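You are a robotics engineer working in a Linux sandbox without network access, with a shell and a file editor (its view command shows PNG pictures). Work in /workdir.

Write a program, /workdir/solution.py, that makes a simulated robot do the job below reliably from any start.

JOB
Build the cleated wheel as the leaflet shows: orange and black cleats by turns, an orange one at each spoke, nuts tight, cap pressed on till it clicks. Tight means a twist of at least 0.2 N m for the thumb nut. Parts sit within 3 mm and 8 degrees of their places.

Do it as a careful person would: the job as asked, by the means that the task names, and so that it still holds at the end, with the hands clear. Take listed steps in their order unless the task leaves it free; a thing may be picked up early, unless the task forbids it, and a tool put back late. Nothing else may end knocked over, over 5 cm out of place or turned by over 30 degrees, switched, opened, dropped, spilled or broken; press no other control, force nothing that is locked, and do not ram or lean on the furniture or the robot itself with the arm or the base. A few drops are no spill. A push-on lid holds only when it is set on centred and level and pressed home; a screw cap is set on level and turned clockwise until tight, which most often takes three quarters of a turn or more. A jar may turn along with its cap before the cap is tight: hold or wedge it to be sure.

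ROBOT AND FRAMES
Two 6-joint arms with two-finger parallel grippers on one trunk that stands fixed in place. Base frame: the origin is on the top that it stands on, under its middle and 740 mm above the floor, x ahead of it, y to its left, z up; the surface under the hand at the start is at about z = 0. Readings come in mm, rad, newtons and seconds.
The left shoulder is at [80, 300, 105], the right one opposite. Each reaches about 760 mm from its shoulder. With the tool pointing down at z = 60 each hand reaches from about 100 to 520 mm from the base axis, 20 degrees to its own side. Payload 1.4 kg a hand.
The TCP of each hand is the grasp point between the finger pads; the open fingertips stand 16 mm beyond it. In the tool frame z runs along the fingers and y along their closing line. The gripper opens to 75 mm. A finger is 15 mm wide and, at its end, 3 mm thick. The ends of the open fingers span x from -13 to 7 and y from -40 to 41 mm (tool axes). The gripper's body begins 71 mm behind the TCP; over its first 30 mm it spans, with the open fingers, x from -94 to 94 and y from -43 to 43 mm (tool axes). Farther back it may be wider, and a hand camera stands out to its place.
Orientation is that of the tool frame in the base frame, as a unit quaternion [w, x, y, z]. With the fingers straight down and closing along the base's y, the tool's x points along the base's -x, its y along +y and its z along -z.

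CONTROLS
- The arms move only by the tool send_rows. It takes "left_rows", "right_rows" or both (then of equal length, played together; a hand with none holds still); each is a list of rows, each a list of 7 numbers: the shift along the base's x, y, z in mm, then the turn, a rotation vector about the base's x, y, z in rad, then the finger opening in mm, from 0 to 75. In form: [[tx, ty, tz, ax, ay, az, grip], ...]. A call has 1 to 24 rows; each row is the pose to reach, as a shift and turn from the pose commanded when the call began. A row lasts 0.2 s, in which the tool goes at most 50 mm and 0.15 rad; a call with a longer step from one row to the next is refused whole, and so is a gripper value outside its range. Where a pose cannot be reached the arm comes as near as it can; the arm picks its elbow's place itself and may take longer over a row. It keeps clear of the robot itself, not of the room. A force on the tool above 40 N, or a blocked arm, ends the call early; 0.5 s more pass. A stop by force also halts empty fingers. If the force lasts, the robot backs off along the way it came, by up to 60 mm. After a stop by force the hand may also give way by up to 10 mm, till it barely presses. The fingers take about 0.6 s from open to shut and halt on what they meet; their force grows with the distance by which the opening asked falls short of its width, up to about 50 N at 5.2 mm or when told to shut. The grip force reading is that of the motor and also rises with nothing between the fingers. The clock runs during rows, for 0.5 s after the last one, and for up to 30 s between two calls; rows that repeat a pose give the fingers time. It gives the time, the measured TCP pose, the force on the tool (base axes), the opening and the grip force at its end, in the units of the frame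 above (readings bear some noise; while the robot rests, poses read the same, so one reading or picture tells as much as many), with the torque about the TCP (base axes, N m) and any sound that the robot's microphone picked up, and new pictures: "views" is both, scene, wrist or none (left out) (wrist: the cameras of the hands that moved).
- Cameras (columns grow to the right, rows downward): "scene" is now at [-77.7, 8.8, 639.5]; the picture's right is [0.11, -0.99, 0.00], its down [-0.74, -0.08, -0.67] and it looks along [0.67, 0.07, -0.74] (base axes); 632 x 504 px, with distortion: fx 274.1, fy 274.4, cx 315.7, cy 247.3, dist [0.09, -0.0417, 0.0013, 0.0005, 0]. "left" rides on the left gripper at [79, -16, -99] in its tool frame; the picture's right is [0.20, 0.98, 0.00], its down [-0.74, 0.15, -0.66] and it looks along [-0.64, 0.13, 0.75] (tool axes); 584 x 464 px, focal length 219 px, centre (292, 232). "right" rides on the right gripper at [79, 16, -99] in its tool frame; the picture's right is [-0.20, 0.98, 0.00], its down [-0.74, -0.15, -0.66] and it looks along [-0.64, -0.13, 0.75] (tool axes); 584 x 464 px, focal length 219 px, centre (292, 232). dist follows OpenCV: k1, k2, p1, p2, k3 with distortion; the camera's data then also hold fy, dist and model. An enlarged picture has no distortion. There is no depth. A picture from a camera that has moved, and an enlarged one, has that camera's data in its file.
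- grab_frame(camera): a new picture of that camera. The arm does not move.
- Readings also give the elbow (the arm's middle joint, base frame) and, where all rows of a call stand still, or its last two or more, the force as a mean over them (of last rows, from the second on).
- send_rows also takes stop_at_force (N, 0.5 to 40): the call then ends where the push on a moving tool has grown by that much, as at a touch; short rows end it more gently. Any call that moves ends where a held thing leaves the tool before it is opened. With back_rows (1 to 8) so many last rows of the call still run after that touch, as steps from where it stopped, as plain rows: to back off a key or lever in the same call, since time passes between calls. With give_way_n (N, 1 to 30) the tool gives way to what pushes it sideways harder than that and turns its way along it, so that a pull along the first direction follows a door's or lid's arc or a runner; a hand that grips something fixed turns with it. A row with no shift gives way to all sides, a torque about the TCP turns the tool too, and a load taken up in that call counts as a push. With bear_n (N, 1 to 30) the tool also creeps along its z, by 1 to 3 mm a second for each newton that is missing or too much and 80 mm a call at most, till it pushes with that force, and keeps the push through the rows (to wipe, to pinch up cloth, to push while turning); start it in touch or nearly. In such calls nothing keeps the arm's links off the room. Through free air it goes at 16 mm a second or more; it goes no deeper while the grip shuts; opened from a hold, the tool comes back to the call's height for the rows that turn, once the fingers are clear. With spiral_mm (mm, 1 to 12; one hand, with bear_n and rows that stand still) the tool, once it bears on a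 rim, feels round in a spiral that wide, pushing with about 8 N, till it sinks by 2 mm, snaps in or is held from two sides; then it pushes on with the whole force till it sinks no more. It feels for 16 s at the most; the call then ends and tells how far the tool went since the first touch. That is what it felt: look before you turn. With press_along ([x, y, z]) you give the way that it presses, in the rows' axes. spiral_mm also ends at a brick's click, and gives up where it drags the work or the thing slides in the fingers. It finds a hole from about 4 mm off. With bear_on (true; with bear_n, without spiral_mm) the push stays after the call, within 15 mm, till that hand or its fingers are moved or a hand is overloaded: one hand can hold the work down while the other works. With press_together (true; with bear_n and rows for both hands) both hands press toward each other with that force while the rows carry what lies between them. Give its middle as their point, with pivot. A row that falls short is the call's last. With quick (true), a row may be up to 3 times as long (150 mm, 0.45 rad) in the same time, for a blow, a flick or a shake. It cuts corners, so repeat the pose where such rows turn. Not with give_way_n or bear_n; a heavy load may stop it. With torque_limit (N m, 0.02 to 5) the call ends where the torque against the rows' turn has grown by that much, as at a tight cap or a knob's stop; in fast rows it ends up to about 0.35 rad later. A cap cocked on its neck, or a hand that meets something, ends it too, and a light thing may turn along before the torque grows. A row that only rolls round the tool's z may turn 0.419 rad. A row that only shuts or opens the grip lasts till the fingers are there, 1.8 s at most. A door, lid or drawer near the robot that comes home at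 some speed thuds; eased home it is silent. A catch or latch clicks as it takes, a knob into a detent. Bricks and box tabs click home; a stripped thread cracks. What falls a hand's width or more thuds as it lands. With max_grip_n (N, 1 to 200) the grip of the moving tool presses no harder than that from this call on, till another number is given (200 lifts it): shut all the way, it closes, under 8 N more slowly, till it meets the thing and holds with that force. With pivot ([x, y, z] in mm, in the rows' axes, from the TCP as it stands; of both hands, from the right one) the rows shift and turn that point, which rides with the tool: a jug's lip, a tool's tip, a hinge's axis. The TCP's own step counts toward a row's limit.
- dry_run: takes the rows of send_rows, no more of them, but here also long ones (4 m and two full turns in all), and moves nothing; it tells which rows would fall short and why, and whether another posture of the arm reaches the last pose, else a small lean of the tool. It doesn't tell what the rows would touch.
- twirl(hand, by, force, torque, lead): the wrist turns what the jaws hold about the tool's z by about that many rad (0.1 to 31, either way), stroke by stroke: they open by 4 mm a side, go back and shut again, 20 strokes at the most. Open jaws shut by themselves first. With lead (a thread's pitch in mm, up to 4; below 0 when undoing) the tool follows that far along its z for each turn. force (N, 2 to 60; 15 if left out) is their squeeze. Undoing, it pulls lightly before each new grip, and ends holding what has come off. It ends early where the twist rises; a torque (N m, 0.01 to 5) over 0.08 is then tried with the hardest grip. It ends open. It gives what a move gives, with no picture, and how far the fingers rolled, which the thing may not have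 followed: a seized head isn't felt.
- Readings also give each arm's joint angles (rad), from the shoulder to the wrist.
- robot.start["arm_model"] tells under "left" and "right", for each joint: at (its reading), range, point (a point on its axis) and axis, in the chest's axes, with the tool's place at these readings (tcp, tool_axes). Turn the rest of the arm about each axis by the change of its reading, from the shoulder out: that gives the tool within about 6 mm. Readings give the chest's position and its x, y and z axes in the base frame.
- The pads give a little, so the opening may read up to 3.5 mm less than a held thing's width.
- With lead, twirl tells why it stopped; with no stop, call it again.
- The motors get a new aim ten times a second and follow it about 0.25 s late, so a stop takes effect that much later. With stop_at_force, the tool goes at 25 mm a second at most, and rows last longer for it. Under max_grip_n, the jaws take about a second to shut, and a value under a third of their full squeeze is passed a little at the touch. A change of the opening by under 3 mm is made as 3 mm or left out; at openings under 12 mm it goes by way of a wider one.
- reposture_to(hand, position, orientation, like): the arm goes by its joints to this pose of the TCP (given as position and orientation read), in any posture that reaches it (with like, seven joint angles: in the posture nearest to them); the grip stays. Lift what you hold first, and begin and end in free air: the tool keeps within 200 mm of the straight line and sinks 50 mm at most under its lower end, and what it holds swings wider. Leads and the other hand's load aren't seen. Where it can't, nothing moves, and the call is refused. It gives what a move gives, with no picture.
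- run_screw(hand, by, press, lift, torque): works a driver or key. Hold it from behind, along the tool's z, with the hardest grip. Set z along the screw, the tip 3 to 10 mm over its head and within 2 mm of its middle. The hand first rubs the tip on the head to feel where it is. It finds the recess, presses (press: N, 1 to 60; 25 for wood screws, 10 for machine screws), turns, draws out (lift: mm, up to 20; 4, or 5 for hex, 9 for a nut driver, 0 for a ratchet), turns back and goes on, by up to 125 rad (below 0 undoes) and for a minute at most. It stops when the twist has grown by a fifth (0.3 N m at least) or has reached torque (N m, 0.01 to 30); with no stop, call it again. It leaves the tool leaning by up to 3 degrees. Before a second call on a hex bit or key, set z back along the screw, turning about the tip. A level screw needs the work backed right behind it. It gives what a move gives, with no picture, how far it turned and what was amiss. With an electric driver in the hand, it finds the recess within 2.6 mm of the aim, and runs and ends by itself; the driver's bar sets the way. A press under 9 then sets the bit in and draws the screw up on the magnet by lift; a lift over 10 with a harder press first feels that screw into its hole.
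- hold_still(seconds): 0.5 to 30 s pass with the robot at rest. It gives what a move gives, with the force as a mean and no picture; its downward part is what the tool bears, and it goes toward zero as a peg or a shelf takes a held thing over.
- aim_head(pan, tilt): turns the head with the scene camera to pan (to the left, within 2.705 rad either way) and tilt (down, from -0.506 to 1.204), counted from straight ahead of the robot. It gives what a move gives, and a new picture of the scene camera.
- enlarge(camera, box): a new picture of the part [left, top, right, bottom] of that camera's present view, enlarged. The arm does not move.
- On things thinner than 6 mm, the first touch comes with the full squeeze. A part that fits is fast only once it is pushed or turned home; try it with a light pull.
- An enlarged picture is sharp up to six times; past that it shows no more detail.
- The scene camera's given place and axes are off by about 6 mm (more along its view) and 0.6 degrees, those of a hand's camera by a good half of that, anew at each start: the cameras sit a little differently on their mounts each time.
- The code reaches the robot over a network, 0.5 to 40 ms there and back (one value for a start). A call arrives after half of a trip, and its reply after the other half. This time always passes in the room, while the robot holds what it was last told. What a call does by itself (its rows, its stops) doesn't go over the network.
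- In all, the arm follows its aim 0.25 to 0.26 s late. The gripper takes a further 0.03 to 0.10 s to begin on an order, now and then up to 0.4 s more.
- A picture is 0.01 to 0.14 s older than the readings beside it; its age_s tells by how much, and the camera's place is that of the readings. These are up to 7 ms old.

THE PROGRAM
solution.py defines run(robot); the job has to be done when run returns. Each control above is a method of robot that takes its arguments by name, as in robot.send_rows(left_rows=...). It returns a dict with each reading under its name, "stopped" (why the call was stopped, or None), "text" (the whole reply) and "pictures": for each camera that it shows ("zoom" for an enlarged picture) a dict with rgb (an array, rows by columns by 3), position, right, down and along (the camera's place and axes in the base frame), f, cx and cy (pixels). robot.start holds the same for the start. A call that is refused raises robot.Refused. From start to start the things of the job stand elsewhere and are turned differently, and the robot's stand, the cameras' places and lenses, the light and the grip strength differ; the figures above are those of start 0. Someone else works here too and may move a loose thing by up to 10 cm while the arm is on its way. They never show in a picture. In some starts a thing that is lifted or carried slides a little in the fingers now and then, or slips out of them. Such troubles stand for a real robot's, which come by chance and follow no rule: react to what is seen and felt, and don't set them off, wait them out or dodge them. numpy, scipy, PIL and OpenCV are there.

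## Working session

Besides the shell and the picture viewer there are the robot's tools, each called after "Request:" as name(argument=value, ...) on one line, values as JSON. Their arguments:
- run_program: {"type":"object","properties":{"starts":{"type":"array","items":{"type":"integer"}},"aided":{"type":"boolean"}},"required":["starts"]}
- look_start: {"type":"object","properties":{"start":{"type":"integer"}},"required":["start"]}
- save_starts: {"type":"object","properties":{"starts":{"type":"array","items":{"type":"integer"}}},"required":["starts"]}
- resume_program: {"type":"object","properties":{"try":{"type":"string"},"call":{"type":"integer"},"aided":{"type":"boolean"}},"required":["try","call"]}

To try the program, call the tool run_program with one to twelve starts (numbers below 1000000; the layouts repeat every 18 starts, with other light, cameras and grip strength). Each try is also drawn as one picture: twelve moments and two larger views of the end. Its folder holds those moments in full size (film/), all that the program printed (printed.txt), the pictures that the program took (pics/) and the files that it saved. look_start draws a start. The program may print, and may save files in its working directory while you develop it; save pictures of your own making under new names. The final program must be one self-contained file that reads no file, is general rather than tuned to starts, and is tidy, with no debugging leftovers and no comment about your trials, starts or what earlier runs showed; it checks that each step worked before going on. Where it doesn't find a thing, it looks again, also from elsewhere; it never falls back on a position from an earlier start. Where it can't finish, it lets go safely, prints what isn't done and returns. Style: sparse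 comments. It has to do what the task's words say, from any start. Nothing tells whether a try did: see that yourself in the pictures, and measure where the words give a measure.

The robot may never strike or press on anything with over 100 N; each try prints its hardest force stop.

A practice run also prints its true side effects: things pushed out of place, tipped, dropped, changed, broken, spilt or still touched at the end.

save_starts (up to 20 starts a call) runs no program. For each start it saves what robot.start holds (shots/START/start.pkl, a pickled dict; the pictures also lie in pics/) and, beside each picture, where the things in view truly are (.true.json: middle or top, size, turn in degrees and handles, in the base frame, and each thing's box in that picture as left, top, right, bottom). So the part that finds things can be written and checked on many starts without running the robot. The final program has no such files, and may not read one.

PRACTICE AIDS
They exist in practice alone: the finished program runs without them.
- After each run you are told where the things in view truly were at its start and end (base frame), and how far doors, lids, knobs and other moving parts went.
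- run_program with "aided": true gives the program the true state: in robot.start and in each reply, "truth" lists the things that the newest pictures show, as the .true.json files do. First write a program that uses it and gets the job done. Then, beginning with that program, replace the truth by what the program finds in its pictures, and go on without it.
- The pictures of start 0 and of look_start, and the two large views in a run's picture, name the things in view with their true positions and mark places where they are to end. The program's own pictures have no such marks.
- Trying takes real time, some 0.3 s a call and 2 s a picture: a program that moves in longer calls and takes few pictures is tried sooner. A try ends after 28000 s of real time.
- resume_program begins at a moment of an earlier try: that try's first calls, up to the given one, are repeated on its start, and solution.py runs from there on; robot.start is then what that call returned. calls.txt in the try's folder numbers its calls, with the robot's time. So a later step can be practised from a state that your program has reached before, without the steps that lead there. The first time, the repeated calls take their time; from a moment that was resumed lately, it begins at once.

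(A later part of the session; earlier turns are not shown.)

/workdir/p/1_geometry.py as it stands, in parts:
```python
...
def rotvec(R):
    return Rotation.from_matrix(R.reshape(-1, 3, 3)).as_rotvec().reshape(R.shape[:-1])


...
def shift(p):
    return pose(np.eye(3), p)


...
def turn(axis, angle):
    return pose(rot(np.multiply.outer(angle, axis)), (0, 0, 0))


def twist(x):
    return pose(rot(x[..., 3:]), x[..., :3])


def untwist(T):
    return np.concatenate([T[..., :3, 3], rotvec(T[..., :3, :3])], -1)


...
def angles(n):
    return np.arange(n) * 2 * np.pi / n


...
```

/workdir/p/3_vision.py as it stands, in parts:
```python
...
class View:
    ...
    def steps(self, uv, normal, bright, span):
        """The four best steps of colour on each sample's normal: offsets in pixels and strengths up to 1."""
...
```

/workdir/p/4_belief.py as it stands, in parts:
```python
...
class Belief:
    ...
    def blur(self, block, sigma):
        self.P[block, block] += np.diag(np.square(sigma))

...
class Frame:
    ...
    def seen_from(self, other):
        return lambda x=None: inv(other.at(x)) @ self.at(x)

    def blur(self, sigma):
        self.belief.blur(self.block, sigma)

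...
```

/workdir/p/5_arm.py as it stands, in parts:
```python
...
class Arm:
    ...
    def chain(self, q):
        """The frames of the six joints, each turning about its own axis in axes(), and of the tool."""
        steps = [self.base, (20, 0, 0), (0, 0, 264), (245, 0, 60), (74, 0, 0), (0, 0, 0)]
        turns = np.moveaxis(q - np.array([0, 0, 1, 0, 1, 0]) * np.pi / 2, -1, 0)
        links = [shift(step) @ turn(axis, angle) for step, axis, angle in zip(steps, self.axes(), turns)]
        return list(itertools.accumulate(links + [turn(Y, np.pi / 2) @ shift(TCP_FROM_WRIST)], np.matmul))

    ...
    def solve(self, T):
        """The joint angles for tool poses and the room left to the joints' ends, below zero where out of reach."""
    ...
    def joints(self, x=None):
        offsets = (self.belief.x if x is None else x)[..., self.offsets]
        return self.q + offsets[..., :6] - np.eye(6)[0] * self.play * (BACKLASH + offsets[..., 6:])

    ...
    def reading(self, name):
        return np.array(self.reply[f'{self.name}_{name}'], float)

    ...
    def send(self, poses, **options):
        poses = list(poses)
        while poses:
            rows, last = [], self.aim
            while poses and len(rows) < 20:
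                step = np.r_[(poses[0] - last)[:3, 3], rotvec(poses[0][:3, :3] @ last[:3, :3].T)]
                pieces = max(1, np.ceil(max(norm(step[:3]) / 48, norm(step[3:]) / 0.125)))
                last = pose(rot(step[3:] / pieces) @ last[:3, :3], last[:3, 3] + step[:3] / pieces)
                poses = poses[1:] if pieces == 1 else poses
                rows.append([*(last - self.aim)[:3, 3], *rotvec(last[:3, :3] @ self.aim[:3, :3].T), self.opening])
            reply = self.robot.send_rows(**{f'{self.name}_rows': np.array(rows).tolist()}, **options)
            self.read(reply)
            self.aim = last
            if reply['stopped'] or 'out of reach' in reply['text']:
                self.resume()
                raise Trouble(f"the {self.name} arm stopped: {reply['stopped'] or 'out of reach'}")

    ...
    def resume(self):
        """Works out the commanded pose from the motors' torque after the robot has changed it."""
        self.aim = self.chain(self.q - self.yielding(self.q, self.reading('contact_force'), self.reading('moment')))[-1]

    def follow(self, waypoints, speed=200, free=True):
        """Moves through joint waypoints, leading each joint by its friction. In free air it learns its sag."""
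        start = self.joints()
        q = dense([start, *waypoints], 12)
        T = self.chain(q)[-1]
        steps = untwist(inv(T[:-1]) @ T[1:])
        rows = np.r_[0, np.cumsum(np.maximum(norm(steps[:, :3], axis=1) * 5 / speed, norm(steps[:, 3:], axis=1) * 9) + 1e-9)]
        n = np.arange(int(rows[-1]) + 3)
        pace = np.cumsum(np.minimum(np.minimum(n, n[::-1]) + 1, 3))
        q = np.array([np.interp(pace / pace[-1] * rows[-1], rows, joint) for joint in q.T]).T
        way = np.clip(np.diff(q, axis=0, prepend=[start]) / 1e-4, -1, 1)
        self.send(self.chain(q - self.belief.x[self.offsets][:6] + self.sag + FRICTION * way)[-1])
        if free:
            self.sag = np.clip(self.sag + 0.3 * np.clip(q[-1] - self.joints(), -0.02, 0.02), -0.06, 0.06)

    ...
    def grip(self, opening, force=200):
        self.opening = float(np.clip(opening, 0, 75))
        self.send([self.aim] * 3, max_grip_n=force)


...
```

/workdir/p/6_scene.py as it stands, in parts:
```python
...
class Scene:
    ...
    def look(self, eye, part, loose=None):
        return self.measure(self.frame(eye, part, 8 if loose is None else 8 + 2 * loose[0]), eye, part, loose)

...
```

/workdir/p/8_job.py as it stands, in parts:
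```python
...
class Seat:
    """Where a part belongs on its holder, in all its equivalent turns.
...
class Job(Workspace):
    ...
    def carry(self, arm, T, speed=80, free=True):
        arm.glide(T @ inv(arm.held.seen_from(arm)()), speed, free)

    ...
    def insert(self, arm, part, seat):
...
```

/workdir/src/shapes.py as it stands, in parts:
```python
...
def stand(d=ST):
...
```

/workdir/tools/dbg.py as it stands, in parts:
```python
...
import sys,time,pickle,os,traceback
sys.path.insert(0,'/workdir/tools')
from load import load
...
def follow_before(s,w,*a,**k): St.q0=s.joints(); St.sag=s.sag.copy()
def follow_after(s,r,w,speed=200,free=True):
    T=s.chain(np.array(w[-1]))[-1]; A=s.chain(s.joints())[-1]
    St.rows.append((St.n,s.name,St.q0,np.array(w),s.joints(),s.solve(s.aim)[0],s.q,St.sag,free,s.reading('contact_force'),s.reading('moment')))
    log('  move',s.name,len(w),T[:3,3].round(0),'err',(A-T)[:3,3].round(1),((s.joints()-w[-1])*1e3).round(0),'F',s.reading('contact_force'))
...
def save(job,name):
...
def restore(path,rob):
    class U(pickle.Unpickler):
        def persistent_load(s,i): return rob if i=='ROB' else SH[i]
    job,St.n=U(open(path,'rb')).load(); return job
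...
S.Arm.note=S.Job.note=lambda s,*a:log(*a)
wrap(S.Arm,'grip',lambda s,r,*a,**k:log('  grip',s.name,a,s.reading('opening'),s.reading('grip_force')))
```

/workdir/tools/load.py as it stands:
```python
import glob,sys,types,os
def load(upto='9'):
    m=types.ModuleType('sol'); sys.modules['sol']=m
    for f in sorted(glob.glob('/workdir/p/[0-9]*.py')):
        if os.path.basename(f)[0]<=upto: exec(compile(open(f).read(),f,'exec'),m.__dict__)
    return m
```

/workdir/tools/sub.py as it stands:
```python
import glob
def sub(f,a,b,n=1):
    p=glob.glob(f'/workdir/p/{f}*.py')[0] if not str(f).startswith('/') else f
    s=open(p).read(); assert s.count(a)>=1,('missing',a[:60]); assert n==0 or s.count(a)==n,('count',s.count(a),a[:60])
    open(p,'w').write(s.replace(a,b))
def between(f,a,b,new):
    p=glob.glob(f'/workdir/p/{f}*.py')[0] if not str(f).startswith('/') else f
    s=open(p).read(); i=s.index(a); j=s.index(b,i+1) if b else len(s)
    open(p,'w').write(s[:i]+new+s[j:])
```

```bash
cd /workdir; cat > solution.py <<'E'
import sys; sys.path.insert(0,'/workdir/tools')
def run(robot):
    import dbg
    from dbg import S,log,np,K
    @dbg.guard
    def main(r):
        job=dbg.restore('/workdir/runs/014_start0/ck/838.pkl',r)
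        arm=job.arms[1]
        part=job.nuts[0]; seat=S.Seat(job.stand,S.shift((*S.STUDS[0],84)),24,30,16.5)
        seat.local=min(seat.poses,key=lambda T:S.norm(S.untwist(S.inv(job.stand.at()@T)@part.at())[3:]))
        def st(tag):
            log(tag,(S.untwist(part.seen_from(seat)())*K)[:3],'tool',arm.seen_from(seat)()[:3,3],'q',arm.q[5].round(3),'F',arm.reading('contact_force'),arm.reading('moment'),arm.reading('opening'),arm.reading('grip_force'),arm.reply['time_s'])
        job.carry(arm, seat.at() @ S.up(3), 20, free=False)
        st('PECK')
        arm.grip(36); arm.held=None
        part.put(seat.local@S.up(6),[.3,.3,1,.003,.003,0],job.stand); part.seat=seat
        for n in range(16):
            job.look(arm.eye,job.plate); job.look(arm.eye,part)
            a=S.angles(72)
            q,room=arm.solve(part.at()@S.turn(S.Z,a)@S.NUT.grips[0]@S.inv(S.twist(job.belief.x[arm.slack])))
            q=q[room>0.06]; q=q[np.argsort(q[:,5])]
            if n==0: log(q[[0,-1]],len(q))
            way=np.sign(S.untwist(S.inv(arm.chain(q[0])[-1])@arm.chain(q[1])[-1])[5])
            q=q[::int(way)]
            k=abs(q[:,5]-arm.joints()[5]).argmin()
            arm.follow(q[:k+1][::-1],free=False)
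            job.look(arm.eye,part); st('BACK')
            arm.grip(0,10)
            arm.follow(q,free=False)
            part.blur([0,0,0.7,0,0,0])
            st('STROKE')
            if abs(arm.reading('moment')[2])>0.12: break
        arm.grip(36)
        arm.follow(q[len(q)//2:][::-1],free=False)
        job.look(arm.eye,part); job.look(job.head,part); st('BACK')
        arm.grip(0)
        dbg.save(job,'down')
        T=arm.aim
        for k in range(1,16):
            arm.send([T@S.turn(S.Z,0.025*k)])
            st('T%d'%k)
        arm.grip(36)
    main(robot)
E
```

```text
(no output)
```

Request:
resume_program(try="014_start0", call=838)

```text
start 0: the program ran to its end; ended at 734 s after 1 calls; force stops 0; side effects: sand nut is still touched; picture: runs/017_start0/film.png
truly, at the start (base frame, mm): wheel drum middle [252.0, 250.0, 23.0], turned -95.0 degrees; tall cleat middle [355.0, -171.0, 27.0], turned -82.0 degrees; low cleat middle [368.0, -270.0, 27.0], turned -82.0 degrees; tall cleat middle [361.0, -220.0, 27.0], turned -82.0 degrees; low cleat middle [374.0, -319.0, 27.0], turned -82.0 degrees; tall cleat middle [404.0, -164.0, 27.0], turned -82.0 degrees; low cleat middle [417.0, -263.0, 27.0], turned -82.0 degrees; tall cleat middle [411.0, -213.0, 27.0], turned -82.0 degrees; low cleat middle [424.0, -313.0, 27.0], turned -82.0 degrees; tall cleat middle [454.0, -157.0, 27.0], turned -82.0 degrees; low cleat middle [467.0, -256.0, 27.0], turned -82.0 degrees; tall cleat middle [460.0, -207.0, 27.0], turned -82.0 degrees; low cleat middle [474.0, -306.0, 27.0], turned -82.0 degrees; clamp plate middle [292.0, 446.0, 8.0], turned -114.0 degrees; flanged bearing middle [470.0, 240.0, 11.0], turned -83.0 degrees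; thumb nut middle [261.0, -339.0, 13.0], turned -65.0 degrees
truly, at the end (base frame, mm): wheel drum middle [275.0, -75.0, 58.0], turned -90.0 degrees; tall cleat middle [196.0, -75.0, 58.0], turned -180.0 degrees; low cleat middle [209.0, -38.0, 58.0], turned 150.0 degrees; tall cleat middle [353.0, -75.0, 58.0], turned 1.0 degrees; low cleat middle [340.0, -112.0, 58.0], turned -29.0 degrees; tall cleat middle [235.0, -143.0, 58.0], turned -120.0 degrees; low cleat middle [209.0, -113.0, 58.0], turned -150.0 degrees; tall cleat middle [313.0, -7.0, 58.0], turned 61.0 degrees; low cleat middle [340.0, -37.0, 58.0], turned 30.0 degrees; tall cleat middle [314.0, -143.0, 58.0], turned -60.0 degrees; low cleat middle [275.0, -150.0, 58.0], turned -89.0 degrees; tall cleat middle [235.0, -8.0, 58.0], turned 120.0 degrees; low cleat middle [274.0, -1.0, 58.0], turned 91.0 degrees; clamp plate middle [275.0, -76.0, 89.0], turned 150.0 degrees; flanged bearing middle [470.0, 240.0, 11.0], turned -83.0 degrees; thumb nut middle [299.0, -117.0, 104.0], turned -64.0 degrees
Traceback (most recent call last):
  File "/workdir/tools/dbg.py", line 74, in run
    try: f(Rob(robot))
         ~^^^^^^^^^^^^
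  File "solution.py", line 14, in main
    st('PECK')
    ~~^^^^^^^^
  File "solution.py", line 12, in st
    log(tag,(S.untwist(part.seen_from(seat)())*K)[:3],'tool',arm.seen_from(seat)()[:3,3],'q',arm.q[5].round(3),'F',arm.reading('contact_force'),arm.reading('moment'),arm.reading('opening'),arm.reading('grip_force'),arm.reply['time_s'])
                                                             ^^^^^^^^^^^^^
AttributeError: 'Arm' object has no attribute 'seen_from'
```

```bash
cd /workdir; grep -v -e match -e grip runs/017_start0/log.txt | cut -c1-200
```

```text
[839]   move right 1 [ 300. -112.  117.] err [-0.1  0.2  3.2] [-2. -9. -2.  2. -5.  4.] F [ 0.1 -0.8  2.7]
[839] Traceback (most recent call last):
  File "/workdir/tools/dbg.py", line 74, in run
    try: f(Rob(robot))
         ~^^^^^^^^^^^^
  File "solution.py", line 14, in main
    st('PECK')
    ~~^^^^^^^^
  File "solution.py", line 12, in st
                                                             ^^^^^^^^^^^^^
AttributeError: 'Arm' object has no attribute 'seen_from'

[839] cpu 0
```

```bash
cd /workdir; sed -i "s/arm.seen_from(seat)()\[:3,3\]/(S.inv(seat.at())@arm.at())[:3,3]/" solution.py
```

```text
(no output)
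```

Request:
resume_program(try="014_start0", call=838)

```text
start 0: the program ran to its end; ended at 1077 s after 152 calls; force stops 0; side effects: none; picture: runs/018_start0/film.png
truly, at the start (base frame, mm): wheel drum middle [252.0, 250.0, 23.0], turned -95.0 degrees; tall cleat middle [355.0, -171.0, 27.0], turned -82.0 degrees; low cleat middle [368.0, -270.0, 27.0], turned -82.0 degrees; tall cleat middle [361.0, -220.0, 27.0], turned -82.0 degrees; low cleat middle [374.0, -319.0, 27.0], turned -82.0 degrees; tall cleat middle [404.0, -164.0, 27.0], turned -82.0 degrees; low cleat middle [417.0, -263.0, 27.0], turned -82.0 degrees; tall cleat middle [411.0, -213.0, 27.0], turned -82.0 degrees; low cleat middle [424.0, -313.0, 27.0], turned -82.0 degrees; tall cleat middle [454.0, -157.0, 27.0], turned -82.0 degrees; low cleat middle [467.0, -256.0, 27.0], turned -82.0 degrees; tall cleat middle [460.0, -207.0, 27.0], turned -82.0 degrees; low cleat middle [474.0, -306.0, 27.0], turned -82.0 degrees; clamp plate middle [292.0, 446.0, 8.0], turned -114.0 degrees; flanged bearing middle [470.0, 240.0, 11.0], turned -83.0 degrees; thumb nut middle [261.0, -339.0, 13.0], turned -65.0 degrees
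truly, at the end (base frame, mm): wheel drum middle [275.0, -75.0, 58.0], turned -90.0 degrees; tall cleat middle [196.0, -75.0, 58.0], turned -180.0 degrees; low cleat middle [209.0, -38.0, 58.0], turned 150.0 degrees; tall cleat middle [353.0, -75.0, 58.0], turned 1.0 degrees; tall cleat middle [235.0, -143.0, 58.0], turned -120.0 degrees; low cleat middle [209.0, -113.0, 58.0], turned -150.0 degrees; tall cleat middle [313.0, -7.0, 58.0], turned 61.0 degrees; low cleat middle [340.0, -37.0, 58.0], turned 30.0 degrees; tall cleat middle [314.0, -143.0, 58.0], turned -60.0 degrees; low cleat middle [275.0, -150.0, 58.0], turned -89.0 degrees; tall cleat middle [235.0, -8.0, 58.0], turned 120.0 degrees; low cleat middle [274.0, -1.0, 58.0], turned 91.0 degrees; clamp plate middle [275.0, -76.0, 89.0], turned 150.0 degrees; flanged bearing middle [470.0, 240.0, 11.0], turned -83.0 degrees; thumb nut middle [299.0, -117.0, 103.0], turned 37.0 degrees; thumb nut middle [397.0, -387.0, 13.0], turned -102.0 degrees
```

```bash
cd /workdir; grep -v -e match -e grip runs/018_start0/log.txt | cut -c1-200
```

```text
[839]   move right 1 [ 300. -112.  117.] err [-0.1  0.2  3.2] [-2. -7. -4.  4. -5.  2.] F [ 0.2 -0.9  3.9]
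[839] PECK [-0.02  0.44  6.17] tool [-0.27  0.75 35.2 ] q 1.811 F [ 0.2 -0.9  3.9] [-0.02  0.   -0.03] 24.9 49.6 734.4
[842] [[ 0.8   0.06  1.78  1.31  1.57 -1.92]
 [ 0.53  0.05  1.8   1.3   1.57  2.  ]] 49
[844]   move right 47 [ 300. -112.  121.] err [ 2.2 -0.9  1.5] [ -3.  -9.   6. -12.   7.   3.] F [1.7 1.  1.2]
[845] BACK [-0.07  0.05  5.62] tool [ 1.68 -1.27 37.18] q -1.936 F [1.7 1.  1.2] [ 0.02  0.01 -0.02] 35.7 0.0 745.6
[848]   move right 49 [ 300. -112.  121.] err [-0.6  2.7  0.9] [ 8. -2. -0. -5. -1.  4.] F [0.5 0.  0.4]
[848] STROKE [-0.07  0.05  5.62] tool [-0.58  2.9  36.41] q 1.987 F [0.5 0.  0.4] [-0.06  0.04  0.06] 25.5 12.9 756.9
[852]   move right 49 [ 301. -112.  120.] err [ 1.8 -1.7  2.1] [-2. -7.  1. -3. 11.  7.] F [-1.5 -0.1  2.6]
[853] BACK [-0.13  0.09  5.05] tool [ 2.42 -1.72 37.06] q -1.934 F [-1.5 -0.1  2.6] [-0.01 -0.01 -0.04] 25.5 12.6 766.4
[856]   move right 49 [ 300. -111.  120.] err [-0.2  1.6  1.3] [ 3. -6.  3. -7. -2. -6.] F [-0.2  0.8  0.4]
[856] STROKE [-0.13  0.09  5.05] tool [-0.74  2.45 36.21] q 1.98 F [-0.2  0.8  0.4] [-0.06  0.06  0.06] 25.5 12.7 776.9
[860]   move right 49 [ 301. -112.  120.] err [ 1.4 -1.3  2.4] [ 1. -6. -1. -1. 11. 11.] F [0.5 1.2 1.5]
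[861] BACK [-0.13  0.11  4.84] tool [ 1.53 -1.26 37.22] q -1.929 F [0.5 1.2 1.5] [-0.02  0.04  0.  ] 25.2 12.5 786.3
[864]   move right 49 [ 300. -112.  120.] err [0.1 1.9 1.3] [ 4. -6.  2. -7. -2.  2.] F [ 1.4 -1.2  2. ]
[864] STROKE [-0.13  0.11  4.84] tool [-0.51  2.51 36.02] q 1.987 F [ 1.4 -1.2  2. ] [-0.04  0.13  0.05] 25.5 12.8 796.8
[868]   move right 49 [ 301. -112.  120.] err [ 1.2 -1.6  1.9] [ -1. -10.   5.  -8.   9.  15.] F [-0.5 -0.4  0.8]
[869] BACK [-0.13  0.1   4.63] tool [ 1.57 -1.42 36.66] q -1.925 F [-0.5 -0.4  0.8] [ 0.01  0.   -0.03] 25.5 12.6 806.2
[872]   move right 49 [ 300. -112.  120.] err [-0.3  1.8  1. ] [ 7. -2. -2. -1.  3.  5.] F [0.1 0.  1.8]
[872] STROKE [-0.13  0.1   4.63] tool [-0.79  2.49 35.61] q 1.99 F [0.1 0.  1.8] [0.   0.01 0.08] 25.5 13.2 816.6
[876]   move right 49 [ 301. -112.  120.] err [ 1.7 -1.8  1.5] [-4. -5.  1. -3.  7.  7.] F [0.8 1.6 1.3]
[877] BACK [-0.14  0.08  4.52] tool [ 1.79 -1.49 36.38] q -1.933 F [0.8 1.6 1.3] [-0.08  0.04  0.  ] 25.2 12.5 826.0
[880]   move right 49 [ 299. -112.  120.] err [0.4 1.5 0.6] [ 3.  3. -6. -0. -1. -6.] F [-0.7  0.4  0.8]
[880] STROKE [-0.14  0.08  4.52] tool [-0.37  2.16 35.28] q 1.979 F [-0.7  0.4  0.8] [ 0.02 -0.05  0.05] 25.5 12.7 836.5
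[884]   move right 49 [ 301. -112.  120.] err [ 1.  -0.8  1.4] [ 2. -6.  3. -6. 11. 11.] F [0.6 1.5 0.8]
[885] BACK [-0.14  0.12  4.67] tool [ 1.27 -1.08 35.79] q -1.928 F [0.6 1.5 0.8] [-0.06  0.09 -0.05] 25.2 12.2 845.9
[888]   move right 49 [ 300. -112.  120.] err [0.4 1.1 0.5] [  1.   1.  -2.  -3.  -1. -11.] F [ 0.5  0.7 -0.6]
[888] STROKE [-0.14  0.12  4.67] tool [-0.05  1.54 35.08] q 1.973 F [ 0.5  0.7 -0.6] [-0.02 -0.04  0.06] 25.5 12.9 856.3
[892]   move right 49 [ 300. -112.  120.] err [ 1.7 -1.2  0.9] [-1. -2.  0. -3. 10.  9.] F [0.5 0.  0.8]
[893] BACK [-0.13  0.11  4.6 ] tool [ 1.29 -1.14 35.74] q -1.928 F [0.5 0.  0.8] [ 0.05 -0.04 -0.03] 25.2 12.2 865.8
[896]   move right 49 [ 300. -112.  120.] err [-0.4  1.7  0.1] [ 4.  6. -6.  3. -2. -6.] F [ 1.6  0.8 -1. ]
[896] STROKE [-0.13  0.11  4.6 ] tool [-0.47  1.83 34.85] q 1.977 F [ 1.6  0.8 -1. ] [-0.04 -0.02  0.02] 25.2 12.3 876.2
[900]   move right 49 [ 300. -112.  120.] err [ 1.3 -1.7  0.8] [-4. -5.  3. -4.  5.  4.] F [ 0.1  0.  -0.1]
[901] BACK [-0.15  0.11  4.54] tool [ 1.62 -1.53 35.31] q -1.934 F [ 0.1  0.  -0.1] [-0.04 -0.02 -0.05] 25.2 11.9 886.0
[904]   move right 49 [ 300. -112.  120.] err [0.  1.5 0.3] [ 5. -2.  1. -6.  1. -4.] F [ 1.7 -0.6  1.8]
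[904] STROKE [-0.15  0.11  4.54] tool [-0.55  1.94 34.79] q 1.98 F [ 1.7 -0.6  1.8] [-0.04  0.01  0.05] 25.5 12.6 896.5
[908]   move right 49 [ 301. -112.  120.] err [ 1.3 -1.5  1. ] [-4. -6.  4. -5.  4.  7.] F [-0.3  0.9  0.9]
[909] BACK [-0.14  0.1   4.37] tool [ 1.26 -1.28 35.76] q -1.933 F [-0.3  0.9  0.9] [-0.02 -0.02 -0.05] 25.2 12.5 905.9
[912]   move right 49 [ 300. -112.  120.] err [0.1 1.3 0.3] [ 3. -3.  3. -8. -0. -8.] F [ 1.5 -0.1  0.8]
[912] STROKE [-0.14  0.1   4.37] tool [-0.44  1.91 34.8 ] q 1.976 F [ 1.5 -0.1  0.8] [-0.07  0.11  0.01] 25.5 12.7 916.3
[916]   move right 49 [ 301. -112.  120.] err [ 1.  -1.4  0.7] [-2. -4.  3. -2.  6.  2.] F [-1.2  0.4  2.3]
[917] BACK [-0.15  0.08  4.35] tool [ 1.13 -1.18 35.55] q -1.938 F [-1.2  0.4  2.3] [ 0.03 -0.09 -0.02] 25.2 12.3 925.7
[920]   move right 49 [ 300. -112.  120.] err [0.1 1.1 0.1] [ 4.  5. -6.  2.  2. -5.] F [ 0.5 -0.3  0.3]
[920] STROKE [-0.15  0.08  4.35] tool [-0.34  1.71 34.67] q 1.979 F [ 0.5 -0.3  0.3] [-0.02 -0.06 -0.01] 25.5 13.2 936.1
[924]   move right 49 [ 300. -112.  120.] err [ 1.  -1.2  0.6] [-2. -6.  5. -6.  5.  5.] F [-0.4  0.3  0.6]
[925] BACK [-0.15  0.08  4.28] tool [ 1.03 -1.17 35.1 ] q -1.935 F [-0.4  0.3  0.6] [-0.03  0.01 -0.08] 25.2 12.5 945.6
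[928]   move right 49 [ 300. -112.  120.] err [ 0.   1.3 -0.2] [ 6.  1. -0. -3.  4. -1.] F [1.2 0.4 1.5]
[928] STROKE [-0.15  0.08  4.28] tool [-0.43  1.61 34.18] q 1.982 F [1.2 0.4 1.5] [-0.07  0.06  0.01] 25.2 12.7 956.1
[932]   move right 49 [ 300. -112.  119.] err [ 1.3 -1.4  0.5] [-3. -5.  5. -7.  5.  9.] F [ 0.8 -1.   1.1]
[933] BACK [-0.16  0.09  4.38] tool [ 1.44 -1.35 34.82] q -1.93 F [ 0.8 -1.   1.1] [ 0.02  0.02 -0.02] 25.2 11.8 965.4
[936]   move right 49 [ 300. -112.  119.] err [-0.   1.2 -0.2] [ 5. -2.  3. -7.  3. -6.] F [1.3 0.1 0.9]
[936] STROKE [-0.16  0.09  4.38] tool [-0.52  1.5  34.1 ] q 1.978 F [1.3 0.1 0.9] [-0.02  0.02  0.03] 25.2 12.8 975.9
[940]   move right 49 [ 300. -112.  120.] err [ 1.3 -1.3  0.7] [-3.  2. -4.  2.  5. 12.] F [-0.2 -1.   0.8]
[941] BACK [-0.15  0.08  4.31] tool [ 1.18 -1.19 35.19] q -1.928 F [-0.2 -1.   0.8] [ 0.09 -0.04 -0.03] 25.2 12.2 985.3
[944]   move right 49 [ 300. -112.  120.] err [ 0.2  1.  -0.1] [ 3. -3.  4. -9.  1. -6.] F [1.6 0.2 0.5]
[944] STROKE [-0.15  0.08  4.31] tool [-0.31  1.19 34.3 ] q 1.976 F [1.6 0.2 0.5] [-0.03  0.02  0.01] 25.2 12.4 995.9
[948]   move right 49 [ 300. -112.  120.] err [ 1.7 -1.4  0.2] [-5. -4.  5. -8.  4.  8.] F [-0.9  0.9  2.3]
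[949] BACK [-0.16  0.08  4.4 ] tool [ 1.55 -1.46 34.71] q -1.93 F [-0.9  0.9  2.3] [ 0.    0.   -0.06] 25.2 12.5 1005.5
[952]   move right 49 [ 300. -112.  120.] err [ 0.1  1.1 -0.4] [  2.  -5.   7. -12.  -1.  -7.] F [ 1.2  1.6 -0.2]
[952] STROKE [-0.16  0.08  4.4 ] tool [-0.21  1.18 34.1 ] q 1.976 F [ 1.2  1.6 -0.2] [-0.04  0.09  0.04] 25.5 12.5 1016.0
[956]   move right 49 [ 300. -112.  119.] err [ 1.1 -0.9  0.7] [ 0. -1. -1. -3.  7. 18.] F [ 0.7 -0.5 -0.1]
[957] BACK [-0.16  0.09  4.41] tool [ 1.04 -1.04 35.1 ] q -1.921 F [ 0.7 -0.5 -0.1] [ 0.03 -0.01 -0.06] 25.2 12.2 1025.4
[960]   move right 49 [ 300. -112.  119.] err [-0.3  1.1 -0.2] [ 6. -2.  2. -6.  4. -5.] F [2.  1.4 0.5]
[960] STROKE [-0.16  0.09  4.41] tool [-0.51  1.29 34.19] q 1.977 F [2.  1.4 0.5] [-0.05  0.14  0.04] 25.2 12.3 1035.8
[964]   move right 49 [ 300. -112.  119.] err [ 0.9 -1.2  0.7] [-2. -5.  3. -5.  5.  8.] F [ 1.7 -0.2  0.3]
[965] BACK [-0.17  0.09  4.34] tool [ 1.05 -1.06 35.  ] q -1.932 F [ 1.7 -0.2  0.3] [-0.05  0.1  -0.07] 25.2 12.5 1045.1
[968]   move right 49 [ 300. -112.  119.] err [ 0.1  1.  -0.3] [ 1.  0.  1. -6. -1. -9.] F [0.6 1.  1. ]
[968] STROKE [-0.17  0.09  4.34] tool [-0.4   1.17 33.97] q 1.973 F [0.6 1.  1. ] [ 0.01 -0.02  0.05] 25.2 12.8 1055.5
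[971]   move right 25 [ 300. -113.  119.] err [0.  1.4 0.5] [ 5.  6. -9.  6.  3.  4.] F [-0.3 -0.2 -0.4]
[973] BACK [-0.11  0.12  5.93] tool [-0.23  0.95 34.77] q 0.017 F [-0.3 -0.2 -0.4] [ 0.04 -0.02 -0.02] 36.2 0.2 1062.2
[974] CHECKPOINT down 974 cpu 7
[975] T1 [-0.11  0.12  5.93] tool [ 0.28  0.27 34.78] q 0.022 F [ 0.8 -0.8  0.2] [0.13 0.09 0.06] 24.9 50.4 1064.6
[976] T2 [-0.11  0.12  5.93] tool [-0.15  0.86 34.77] q 0.04 F [-0.1 -1.5 -0.9] [0.22 0.12 0.05] 24.9 49.9 1065.4
[977] T3 [-0.11  0.12  5.93] tool [-0.11  0.98 34.76] q 0.057 F [ 0.1 -0.4  0.1] [0.14 0.06 0.  ] 24.9 49.6 1066.1
[978] T4 [-0.11  0.12  5.93] tool [-0.29  1.18 34.86] q 0.08 F [ 0.  -1.  -0.9] [0.33 0.09 0.03] 24.9 49.8 1066.9
[979] T5 [-0.11  0.12  5.93] tool [-0.17  1.17 34.84] q 0.106 F [ 0.9 -2.2 -0.2] [0.18 0.07 0.  ] 24.9 49.9 1067.6
[980] T6 [-0.11  0.12  5.93] tool [-0.16  1.37 34.63] q 0.12 F [0.8 0.1 0. ] [0.15 0.02 0.04] 24.9 49.6 1068.3
[981] T7 [-0.11  0.12  5.93] tool [-0.13  1.06 34.72] q 0.148 F [ 1.  -1.1 -0.6] [0.32 0.05 0.  ] 24.9 50.0 1069.1
[982] T8 [-0.11  0.12  5.93] tool [-0.21  0.75 34.8 ] q 0.168 F [-0.7 -1.6 -0.4] [0.25 0.04 0.04] 24.9 50.0 1069.9
[983] T9 [-0.11  0.12  5.93] tool [ 0.2   0.84 34.8 ] q 0.183 F [-0.5 -1.9  0.6] [ 0.28 -0.01 -0.01] 24.9 49.8 1070.7
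[984] T10 [-0.11  0.12  5.93] tool [ 0.63  0.63 34.79] q 0.207 F [0.7 0.6 0.5] [ 0.09 -0.06  0.03] 24.9 50.3 1071.4
[985] T11 [-0.11  0.12  5.93] tool [ 0.55  0.72 34.78] q 0.233 F [ 0.  -2.   1.1] [ 0.2  -0.01  0.03] 24.9 49.8 1072.2
[986] T12 [-0.11  0.12  5.93] tool [ 0.56  0.61 34.67] q 0.25 F [-0.3 -1.1  0.3] [0.26 0.01 0.01] 24.9 50.3 1072.9
[987] T13 [-0.11  0.12  5.93] tool [ 0.59  0.7  34.76] q 0.277 F [-0.1 -0.7 -0.6] [ 0.17 -0.08  0.02] 24.9 50.4 1073.7
[988] T14 [-0.11  0.12  5.93] tool [ 0.6   0.7  34.75] q 0.291 F [-0.5 -0.4 -0.2] [ 0.22 -0.02 -0.02] 24.9 50.3 1074.4
[989] T15 [-0.11  0.12  5.93] tool [ 0.52  0.9  34.86] q 0.319 F [2.1 0.1 1.8] [0.1  0.2  0.06] 24.9 49.8 1075.2
[990] cpu 7
```

```bash
cd /workdir; cat > tmp/e.py <<'E'
import sys; sys.path.insert(0,'tools')
from sub import *
sub(5,"norm(step[3:]) / 0.125)))","norm(step[3:]) / (0.4 if options.get('quick') else 0.125))))")
sub(5,"def follow(self, waypoints, speed=200, free=True):","def follow(self, waypoints, speed=200, free=True, rate=0.55):")
sub(5,"np.maximum(norm(steps[:, :3], axis=1) * 5 / speed, norm(steps[:, 3:], axis=1) * 9) + 1e-9","5 * np.maximum(norm(steps[:, :3], axis=1) / speed, norm(steps[:, 3:], axis=1) / rate) + 1e-9")
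sub(5,"FRICTION * way)[-1])","FRICTION * way)[-1], quick=rate > 0.6)")
sub('/workdir/solution.py',"arm.follow(q[:k+1][::-1],free=False)","arm.grip(36); arm.follow(q[:k+1][::-1],free=False,rate=1.5)")
sub('/workdir/solution.py',"arm.follow(q,free=False)","arm.follow(q,free=False,rate=1.5)")
sub('/workdir/solution.py',"            job.look(arm.eye,job.plate); job.look(arm.eye,part)\n","")
E
python tmp/e.py
```

```text
(no output)
```

Request:
resume_program(try="014_start0", call=838)

```text
start 0: the program ran to its end; ended at 741 s after 4 calls; force stops 0; side effects: none; picture: runs/019_start0/film.png
truly, at the start (base frame, mm): wheel drum middle [252.0, 250.0, 23.0], turned -95.0 degrees; tall cleat middle [355.0, -171.0, 27.0], turned -82.0 degrees; low cleat middle [368.0, -270.0, 27.0], turned -82.0 degrees; tall cleat middle [361.0, -220.0, 27.0], turned -82.0 degrees; low cleat middle [374.0, -319.0, 27.0], turned -82.0 degrees; tall cleat middle [404.0, -164.0, 27.0], turned -82.0 degrees; low cleat middle [417.0, -263.0, 27.0], turned -82.0 degrees; tall cleat middle [411.0, -213.0, 27.0], turned -82.0 degrees; low cleat middle [424.0, -313.0, 27.0], turned -82.0 degrees; tall cleat middle [454.0, -157.0, 27.0], turned -82.0 degrees; low cleat middle [467.0, -256.0, 27.0], turned -82.0 degrees; tall cleat middle [460.0, -207.0, 27.0], turned -82.0 degrees; low cleat middle [474.0, -306.0, 27.0], turned -82.0 degrees; clamp plate middle [292.0, 446.0, 8.0], turned -114.0 degrees; flanged bearing middle [470.0, 240.0, 11.0], turned -83.0 degrees; thumb nut middle [261.0, -339.0, 13.0], turned -65.0 degrees
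truly, at the end (base frame, mm): wheel drum middle [275.0, -75.0, 58.0], turned -90.0 degrees; tall cleat middle [196.0, -75.0, 58.0], turned -180.0 degrees; low cleat middle [209.0, -38.0, 58.0], turned 150.0 degrees; tall cleat middle [353.0, -75.0, 58.0], turned 1.0 degrees; low cleat middle [340.0, -112.0, 58.0], turned -29.0 degrees; tall cleat middle [235.0, -143.0, 58.0], turned -120.0 degrees; low cleat middle [209.0, -113.0, 58.0], turned -150.0 degrees; tall cleat middle [313.0, -7.0, 58.0], turned 61.0 degrees; low cleat middle [340.0, -37.0, 58.0], turned 30.0 degrees; tall cleat middle [314.0, -143.0, 58.0], turned -60.0 degrees; low cleat middle [275.0, -150.0, 58.0], turned -89.0 degrees; tall cleat middle [235.0, -8.0, 58.0], turned 120.0 degrees; low cleat middle [274.0, -1.0, 58.0], turned 91.0 degrees; clamp plate middle [275.0, -76.0, 89.0], turned 150.0 degrees; flanged bearing middle [470.0, 240.0, 11.0], turned -83.0 degrees; thumb nut middle [299.0, -117.0, 104.0], turned -64.0 degrees
Traceback (most recent call last):
  File "/workdir/tools/dbg.py", line 74, in run
    try: f(Rob(robot))
         ~^^^^^^^^^^^^
  File "solution.py", line 25, in main
    arm.grip(36); arm.follow(q[:k+1][::-1],free=False,rate=1.5)
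                  ~~~~~~~~~~^^^^^^^^^^^^^^^^^^^^^^^^^^^^^^^^^^^
  File "/workdir/tools/dbg.py", line 29, in g
    if after: after(s,r,*a,**k)
              ~~~~~^^^^^^^^^^^^
TypeError: follow_after() got an unexpected keyword argument 'rate'
```

```bash
cd /workdir; grep -v -e match -e grip -e move runs/019_start0/log.txt | cut -c1-200
```

```text
[839] PECK [-0.01  0.44  6.09] tool [-0.37  0.75 35.12] q 1.813 F [0.8 0.4 4. ] [-0.07  0.11  0.01] 24.9 50.2 734.4
[840] [[ 0.8   0.06  1.78  1.31  1.56 -1.92]
 [ 0.53  0.05  1.79  1.31  1.57  2.  ]] 49
[842] Traceback (most recent call last):
  File "/workdir/tools/dbg.py", line 74, in run
    try: f(Rob(robot))
         ~^^^^^^^^^^^^
  File "solution.py", line 25, in main
                  ~~~~~~~~~~^^^^^^^^^^^^^^^^^^^^^^^^^^^^^^^^^^^
  File "/workdir/tools/dbg.py", line 29, in g
    if after: after(s,r,*a,**k)
              ~~~~~^^^^^^^^^^^^
TypeError: follow_after() got an unexpected keyword argument 'rate'

[842] cpu 0
```

```bash
cd /workdir; sed -i 's/def follow_after(s,r,w,speed=200,free=True):/def follow_after(s,r,w,speed=200,free=True,**k):/' tools/dbg.py
```

```text
(no output)
```

Request:
resume_program(try="014_start0", call=838)

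```text
start 0: the program ran to its end; ended at 938 s after 104 calls; force stops 0; side effects: none; picture: runs/020_start0/film.png
truly, at the start (base frame, mm): wheel drum middle [252.0, 250.0, 23.0], turned -95.0 degrees; tall cleat middle [355.0, -171.0, 27.0], turned -82.0 degrees; low cleat middle [368.0, -270.0, 27.0], turned -82.0 degrees; tall cleat middle [361.0, -220.0, 27.0], turned -82.0 degrees; low cleat middle [374.0, -319.0, 27.0], turned -82.0 degrees; tall cleat middle [404.0, -164.0, 27.0], turned -82.0 degrees; low cleat middle [417.0, -263.0, 27.0], turned -82.0 degrees; tall cleat middle [411.0, -213.0, 27.0], turned -82.0 degrees; low cleat middle [424.0, -313.0, 27.0], turned -82.0 degrees; tall cleat middle [454.0, -157.0, 27.0], turned -82.0 degrees; low cleat middle [467.0, -256.0, 27.0], turned -82.0 degrees; tall cleat middle [460.0, -207.0, 27.0], turned -82.0 degrees; low cleat middle [474.0, -306.0, 27.0], turned -82.0 degrees; clamp plate middle [292.0, 446.0, 8.0], turned -114.0 degrees; flanged bearing middle [470.0, 240.0, 11.0], turned -83.0 degrees; thumb nut middle [261.0, -339.0, 13.0], turned -65.0 degrees
truly, at the end (base frame, mm): wheel drum middle [275.0, -75.0, 58.0], turned -90.0 degrees; tall cleat middle [196.0, -75.0, 58.0], turned -180.0 degrees; low cleat middle [209.0, -38.0, 58.0], turned 150.0 degrees; tall cleat middle [353.0, -75.0, 58.0], turned 1.0 degrees; tall cleat middle [235.0, -143.0, 58.0], turned -120.0 degrees; low cleat middle [209.0, -113.0, 58.0], turned -150.0 degrees; tall cleat middle [313.0, -7.0, 58.0], turned 60.0 degrees; low cleat middle [340.0, -37.0, 58.0], turned 30.0 degrees; tall cleat middle [314.0, -143.0, 58.0], turned -60.0 degrees; low cleat middle [275.0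, -150.0, 58.0], turned -89.0 degrees; tall cleat middle [235.0, -8.0, 58.0], turned 120.0 degrees; low cleat middle [274.0, -1.0, 58.0], turned 91.0 degrees; clamp plate middle [275.0, -76.0, 89.0], turned 150.0 degrees; flanged bearing middle [470.0, 240.0, 11.0], turned -83.0 degrees; thumb nut middle [299.0, -117.0, 98.0], turned -78.0 degrees; thumb nut middle [397.0, -387.0, 13.0], turned -102.0 degrees
```

```bash
cd /workdir; grep -v -e match -e grip -e move runs/020_start0/log.txt | cut -c1-200
```

```text
[839] PECK [0.09 0.34 6.09] tool [-0.27  0.65 35.12] q 1.812 F [ 0.6 -2.2  5.3] [ 0.07  0.04 -0.05] 24.9 49.6 734.4
[840] [[ 0.8   0.06  1.78  1.31  1.56 -1.92]
 [ 0.53  0.05  1.79  1.31  1.57  2.  ]] 49
[843] BACK [ 0.11 -0.1   5.06] tool [ 0.42  0.39 37.16] q -1.935 F [ 0.  -0.3  0.2] [-0.01  0.   -0.01] 35.7 0.1 740.9
[845] STROKE [ 0.11 -0.1   5.06] tool [-0.32  0.92 36.22] q 1.969 F [1.2 0.1 0.1] [ 0.02 -0.07  0.03] 25.5 12.5 746.7
[848] BACK [ 0.17 -0.12  4.5 ] tool [ 0.66  0.59 36.74] q -1.931 F [0.7 0.5 0.8] [ 0.01  0.03 -0.03] 36.2 0.0 752.0
[850] STROKE [ 0.17 -0.12  4.5 ] tool [-0.73  1.03 35.47] q 1.972 F [ 1.1 -0.4  2.4] [-0.02 -0.01  0.06] 25.5 10.3 758.6
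[853] BACK [ 0.2  -0.12  4.28] tool [ 0.48 -0.14 36.79] q -1.932 F [ 0.5  0.1 -0.2] [ 0.    0.01 -0.02] 36.5 0.0 764.0
[855] STROKE [ 0.2  -0.12  4.28] tool [-0.64  1.63 35.4 ] q 1.978 F [1.3 0.5 0.8] [-0.01  0.12  0.04] 25.5 10.5 770.6
[858] BACK [ 0.22 -0.14  3.57] tool [ 1.01  0.23 36.19] q -1.93 F [ 0.5  0.5 -0.6] [0.02 0.01 0.02] 36.5 0.2 775.9
[860] STROKE [ 0.22 -0.14  3.57] tool [-0.54  1.55 34.99] q 1.978 F [ 1.9  0.2 -0.7] [0.02 0.07 0.03] 25.5 10.6 781.8
[863] BACK [ 0.23 -0.16  2.67] tool [ 1.35  0.81 35.66] q -1.938 F [0.8 1.4 0.9] [0.01 0.01 0.01] 36.5 0.1 786.9
[865] STROKE [ 0.23 -0.16  2.67] tool [-0.35  1.64 34.3 ] q 1.981 F [2.  0.6 1. ] [-0.01 -0.03  0.05] 25.5 10.0 792.9
[868] BACK [ 0.25 -0.17  1.96] tool [ 1.06 -0.13 34.08] q -1.933 F [1.  0.1 1.6] [0. 0. 0.] 36.5 0.0 798.2
[870] STROKE [ 0.25 -0.17  1.96] tool [-0.54  1.65 32.79] q 1.98 F [1.1 0.3 1.4] [ 0.02 -0.04  0.03] 25.5 10.2 804.3
[873] BACK [ 0.27 -0.18  1.34] tool [ 1.06  0.62 34.26] q -1.935 F [0.9 1.7 0.5] [-0.01  0.02 -0.02] 36.5 0.1 809.6
[875] STROKE [ 0.27 -0.18  1.34] tool [-0.44  1.15 32.8 ] q 1.978 F [ 0.4 -1.2 -0.1] [-0.02 -0.07  0.04] 25.5 10.1 815.9
[878] BACK [ 0.28 -0.19  0.58] tool [ 1.19  0.64 32.59] q -1.93 F [ 0.6  0.5 -0.5] [-0.03 -0.02 -0.08] 36.5 0.1 821.2
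[880] STROKE [ 0.28 -0.19  0.58] tool [-0.64  1.35 31.41] q 1.982 F [ 0.4  0.3 -0.9] [-0.03 -0.01  0.03] 25.5 10.6 827.0
[883] BACK [ 0.29 -0.19  0.35] tool [ 1.41 -0.08 32.03] q -1.93 F [ 0.6 -0.2  0.7] [ 0.01 -0.05 -0.01] 36.5 0.0 832.3
[885] STROKE [ 0.29 -0.19  0.35] tool [-0.55  1.94 30.91] q 1.977 F [-0.2  0.4  2.2] [-0.02 -0.02  0.07] 25.5 10.1 838.2
[888] BACK [ 0.31 -0.2  -0.29] tool [ 1.69 -0.25 32.28] q -1.936 F [0.8 0.1 0.1] [-0.02 -0.01 -0.03] 36.5 0.0 843.5
[890] STROKE [ 0.31 -0.2  -0.29] tool [-0.45  1.96 31.41] q 1.974 F [0.3 1.  0.3] [-0.01 -0.03  0.11] 25.5 10.0 849.6
[893] BACK [ 0.32 -0.21 -0.82] tool [ 0.26 -0.66 30.43] q -1.935 F [-0.1  0.6  0.3] [-0.03 -0.04 -0.03] 36.5 0.0 854.9
[895] STROKE [ 0.32 -0.21 -0.82] tool [-0.66  2.58 30.34] q 1.977 F [ 1.7 -0.2  1.1] [-0.02  0.12  0.1 ] 25.5 9.9 860.7
[898] BACK [ 0.34 -0.21 -1.08] tool [ 1.13  0.32 31.84] q -1.929 F [0.7 1.  0.7] [-0.01 -0.01 -0.07] 36.5 0.2 866.0
[900] STROKE [ 0.34 -0.21 -1.08] tool [-0.55  1.77 30.01] q 1.973 F [ 1.1 -1.1  1.3] [-0.05  0.09  0.07] 25.5 8.1 872.1
[903] BACK [ 0.35 -0.21 -1.22] tool [ 1.67 -1.15 30.21] q -1.935 F [1.3 0.7 1.1] [-0.01  0.01 -0.02] 36.2 0.1 877.4
[905] STROKE [ 0.35 -0.21 -1.22] tool [-0.64  0.97 29.53] q 1.976 F [0.7 0.1 1.9] [0.02 0.   0.11] 25.2 9.0 883.5
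[908] BACK [ 0.37 -0.22 -1.19] tool [-0.04 -0.17 29.92] q -1.932 F [0.1 1.3 0.9] [-0.02 -0.02  0.  ] 36.2 0.1 888.6
[910] STROKE [ 0.37 -0.22 -1.19] tool [-0.14  0.05 29.33] q 1.966 F [ 0.6 -0.8  0.5] [-0.03 -0.08  0.07] 25.2 9.8 894.5
[913] BACK [ 0.38 -0.22 -1.32] tool [ 1.4  -1.1  30.81] q -1.934 F [1.2 0.3 0.2] [ 0.02  0.01 -0.01] 36.2 0.1 899.5
[915] STROKE [ 0.38 -0.22 -1.32] tool [-0.97  2.48 29.86] q 1.977 F [1.6 0.  0.2] [-0.01  0.04  0.05] 25.5 9.1 905.6
[918] BACK [ 0.39 -0.24 -1.39] tool [ 2.54 -0.87 30.19] q -1.94 F [0.  1.2 0.2] [-0.05  0.   -0.04] 36.5 0.0 910.9
[920] STROKE [ 0.39 -0.24 -1.39] tool [-0.67  1.87 29.5 ] q 1.972 F [ 1.2 -0.1  0.5] [0.   0.04 0.08] 25.2 9.1 916.7
[925] BACK [ 0.47 -0.23 -0.18] tool [ 0.56  1.11 30.46] q 0.019 F [-0.4  0.3 -0.2] [ 0.02 -0.02 -0.01] 36.2 0.1 923.6
[926] CHECKPOINT down 926 cpu 3
[927] T1 [ 0.47 -0.23 -0.18] tool [ 0.69  0.75 30.37] q 0.022 F [ 0.6 -0.9 -0.4] [0.05 0.1  0.05] 24.6 50.0 926.0
[928] T2 [ 0.47 -0.23 -0.18] tool [ 0.76  0.8  30.37] q 0.024 F [ 1.1 -1.8  0.3] [0.32 0.17 0.16] 24.6 49.9 926.7
[929] T3 [ 0.47 -0.23 -0.18] tool [ 0.83  0.51 30.46] q 0.037 F [ 0.1 -1.1 -0.1] [0.22 0.25 0.22] 24.6 50.0 927.5
[930] T4 [ 0.47 -0.23 -0.18] tool [ 0.73  0.42 30.46] q 0.059 F [ 0.  -0.9  0.7] [0.12 0.05 0.23] 24.6 50.1 928.2
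[931] T5 [ 0.47 -0.23 -0.18] tool [ 0.63  0.33 30.43] q 0.077 F [ 1.1 -1.6  0.4] [0.18 0.17 0.32] 24.6 50.3 929.0
[932] T6 [ 0.47 -0.23 -0.18] tool [ 0.94  0.25 30.55] q 0.096 F [0.6 0.  0.5] [0.21 0.21 0.35] 24.9 50.3 929.7
[933] T7 [ 0.47 -0.23 -0.18] tool [ 1.04  0.47 30.35] q 0.12 F [ 0.9 -2.2  0.2] [0.09 0.13 0.29] 24.9 50.4 930.5
[934] T8 [ 0.47 -0.23 -0.18] tool [ 0.64  0.38 30.43] q 0.14 F [ 0.4 -1.3  0.6] [0.25 0.14 0.3 ] 24.9 50.2 931.2
[935] T9 [ 0.47 -0.23 -0.18] tool [ 1.15  0.69 30.43] q 0.162 F [ 1.6 -0.5  1.9] [0.   0.12 0.34] 24.9 50.2 931.9
[936] T10 [ 0.47 -0.23 -0.18] tool [ 1.15  0.5  30.42] q 0.179 F [ 0.  -1.6  0.1] [-0.05  0.01  0.28] 24.9 50.0 932.7
[937] T11 [ 0.47 -0.23 -0.18] tool [ 1.66  0.8  30.32] q 0.204 F [ 1.7 -1.6  2.7] [0.28 0.15 0.38] 24.9 50.5 933.5
[938] T12 [ 0.47 -0.23 -0.18] tool [ 1.67  0.72 30.32] q 0.222 F [ 1.  -1.5 -0.4] [0.09 0.1  0.34] 24.9 49.8 934.3
[939] T13 [ 0.47 -0.23 -0.18] tool [ 1.37  0.62 30.41] q 0.244 F [ 0.2 -1.5  0.3] [0.21 0.02 0.28] 24.9 49.7 935.0
[940] T14 [ 0.47 -0.23 -0.18] tool [ 1.78  0.93 30.2 ] q 0.263 F [ 0.1 -1.1 -0.3] [-0.04  0.02  0.37] 24.9 49.9 935.8
[941] T15 [ 0.47 -0.23 -0.18] tool [ 1.89  0.83 30.4 ] q 0.283 F [ 0.2 -0.7 -0.2] [0.18 0.05 0.38] 24.9 49.9 936.5
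[942] cpu 3
```

```bash
cd /workdir; cat > solution.py <<'E'
import sys; sys.path.insert(0,'/workdir/tools')
def run(robot):
    import dbg
    from dbg import S,log,np,K
    @dbg.guard
    def main(r):
        job=dbg.restore('/workdir/runs/020_start0/ck/926.pkl',r)
        arm=job.arms[1]
        def st(tag):
            rep=r.grab_frame(camera='right')
            t=[t for t in rep['truth'] if 'nut' in str(t) and t['middle'][2]>50]
            T=arm.chain(arm.q)[-1]
            log(tag,'yaw',np.degrees(np.arctan2(T[1,0],T[0,0])).round(1),'defl',(S.rotvec(arm.aim[:3,:3]@T[:3,:3].T)[2]*1000).round(0),arm.reading('moment'),rep.get('right_moment'),arm.reading('opening'),t if tag=='0' else [[v for k,v in x.items() if 'turn' in k] for x in t])
        st('0')
        T=arm.aim
        for a in [.03,.06,.09,.12,.16,.2,.25,.3,.4,.5,.6,.7,.8,.9,1,1.1,1.2,1.3]:
            arm.send([T@S.turn(S.Z,a)])
            st('T%.2f'%a)
        arm.grip(36)
        st('open')
    main(robot)
E
```

```text
(no output)
```

Request:
resume_program(try="020_start0", call=926, aided=true)

```text
start 0: the program ran to its end; ended at 926 s after 1 calls; force stops 0; side effects: sand nut is still touched; picture: runs/021_start0/film.png
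truly, at the start (base frame, mm): wheel drum middle [252.0, 250.0, 23.0], turned -95.0 degrees; tall cleat middle [355.0, -171.0, 27.0], turned -82.0 degrees; low cleat middle [368.0, -270.0, 27.0], turned -82.0 degrees; tall cleat middle [361.0, -220.0, 27.0], turned -82.0 degrees; low cleat middle [374.0, -319.0, 27.0], turned -82.0 degrees; tall cleat middle [404.0, -164.0, 27.0], turned -82.0 degrees; low cleat middle [417.0, -263.0, 27.0], turned -82.0 degrees; tall cleat middle [411.0, -213.0, 27.0], turned -82.0 degrees; low cleat middle [424.0, -313.0, 27.0], turned -82.0 degrees; tall cleat middle [454.0, -157.0, 27.0], turned -82.0 degrees; low cleat middle [467.0, -256.0, 27.0], turned -82.0 degrees; tall cleat middle [460.0, -207.0, 27.0], turned -82.0 degrees; low cleat middle [474.0, -306.0, 27.0], turned -82.0 degrees; clamp plate middle [292.0, 446.0, 8.0], turned -114.0 degrees; flanged bearing middle [470.0, 240.0, 11.0], turned -83.0 degrees; thumb nut middle [261.0, -339.0, 13.0], turned -65.0 degrees
truly, at the end (base frame, mm): wheel drum middle [275.0, -75.0, 58.0], turned -90.0 degrees; tall cleat middle [196.0, -75.0, 58.0], turned -180.0 degrees; low cleat middle [209.0, -38.0, 58.0], turned 150.0 degrees; tall cleat middle [353.0, -75.0, 58.0], turned 1.0 degrees; tall cleat middle [235.0, -143.0, 58.0], turned -120.0 degrees; low cleat middle [209.0, -113.0, 58.0], turned -150.0 degrees; tall cleat middle [313.0, -7.0, 58.0], turned 60.0 degrees; tall cleat middle [314.0, -143.0, 58.0], turned -60.0 degrees; low cleat middle [275.0, -150.0, 58.0], turned -89.0 degrees; tall cleat middle [235.0, -8.0, 58.0], turned 120.0 degrees; low cleat middle [274.0, -1.0, 58.0], turned 91.0 degrees; clamp plate middle [275.0, -76.0, 89.0], turned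 150.0 degrees; flanged bearing middle [470.0, 240.0, 11.0], turned -83.0 degrees; thumb nut middle [299.0, -117.0, 98.0], turned -68.0 degrees; thumb nut middle [397.0, -387.0, 13.0], turned -102.0 degrees; hub cap middle [391.0, 199.0, 8.0], turned -119.0 degrees
Traceback (most recent call last):
  File "/workdir/tools/dbg.py", line 74, in run
    try: f(Rob(robot))
         ~^^^^^^^^^^^^
  File "solution.py", line 14, in main
    st('0')
    ~~^^^^^
  File "solution.py", line 11, in st
    t=[t for t in rep['truth'] if 'nut' in str(t) and t['middle'][2]>50]
                                                      ~^^^^^^^^^^
KeyError: 'middle'
```

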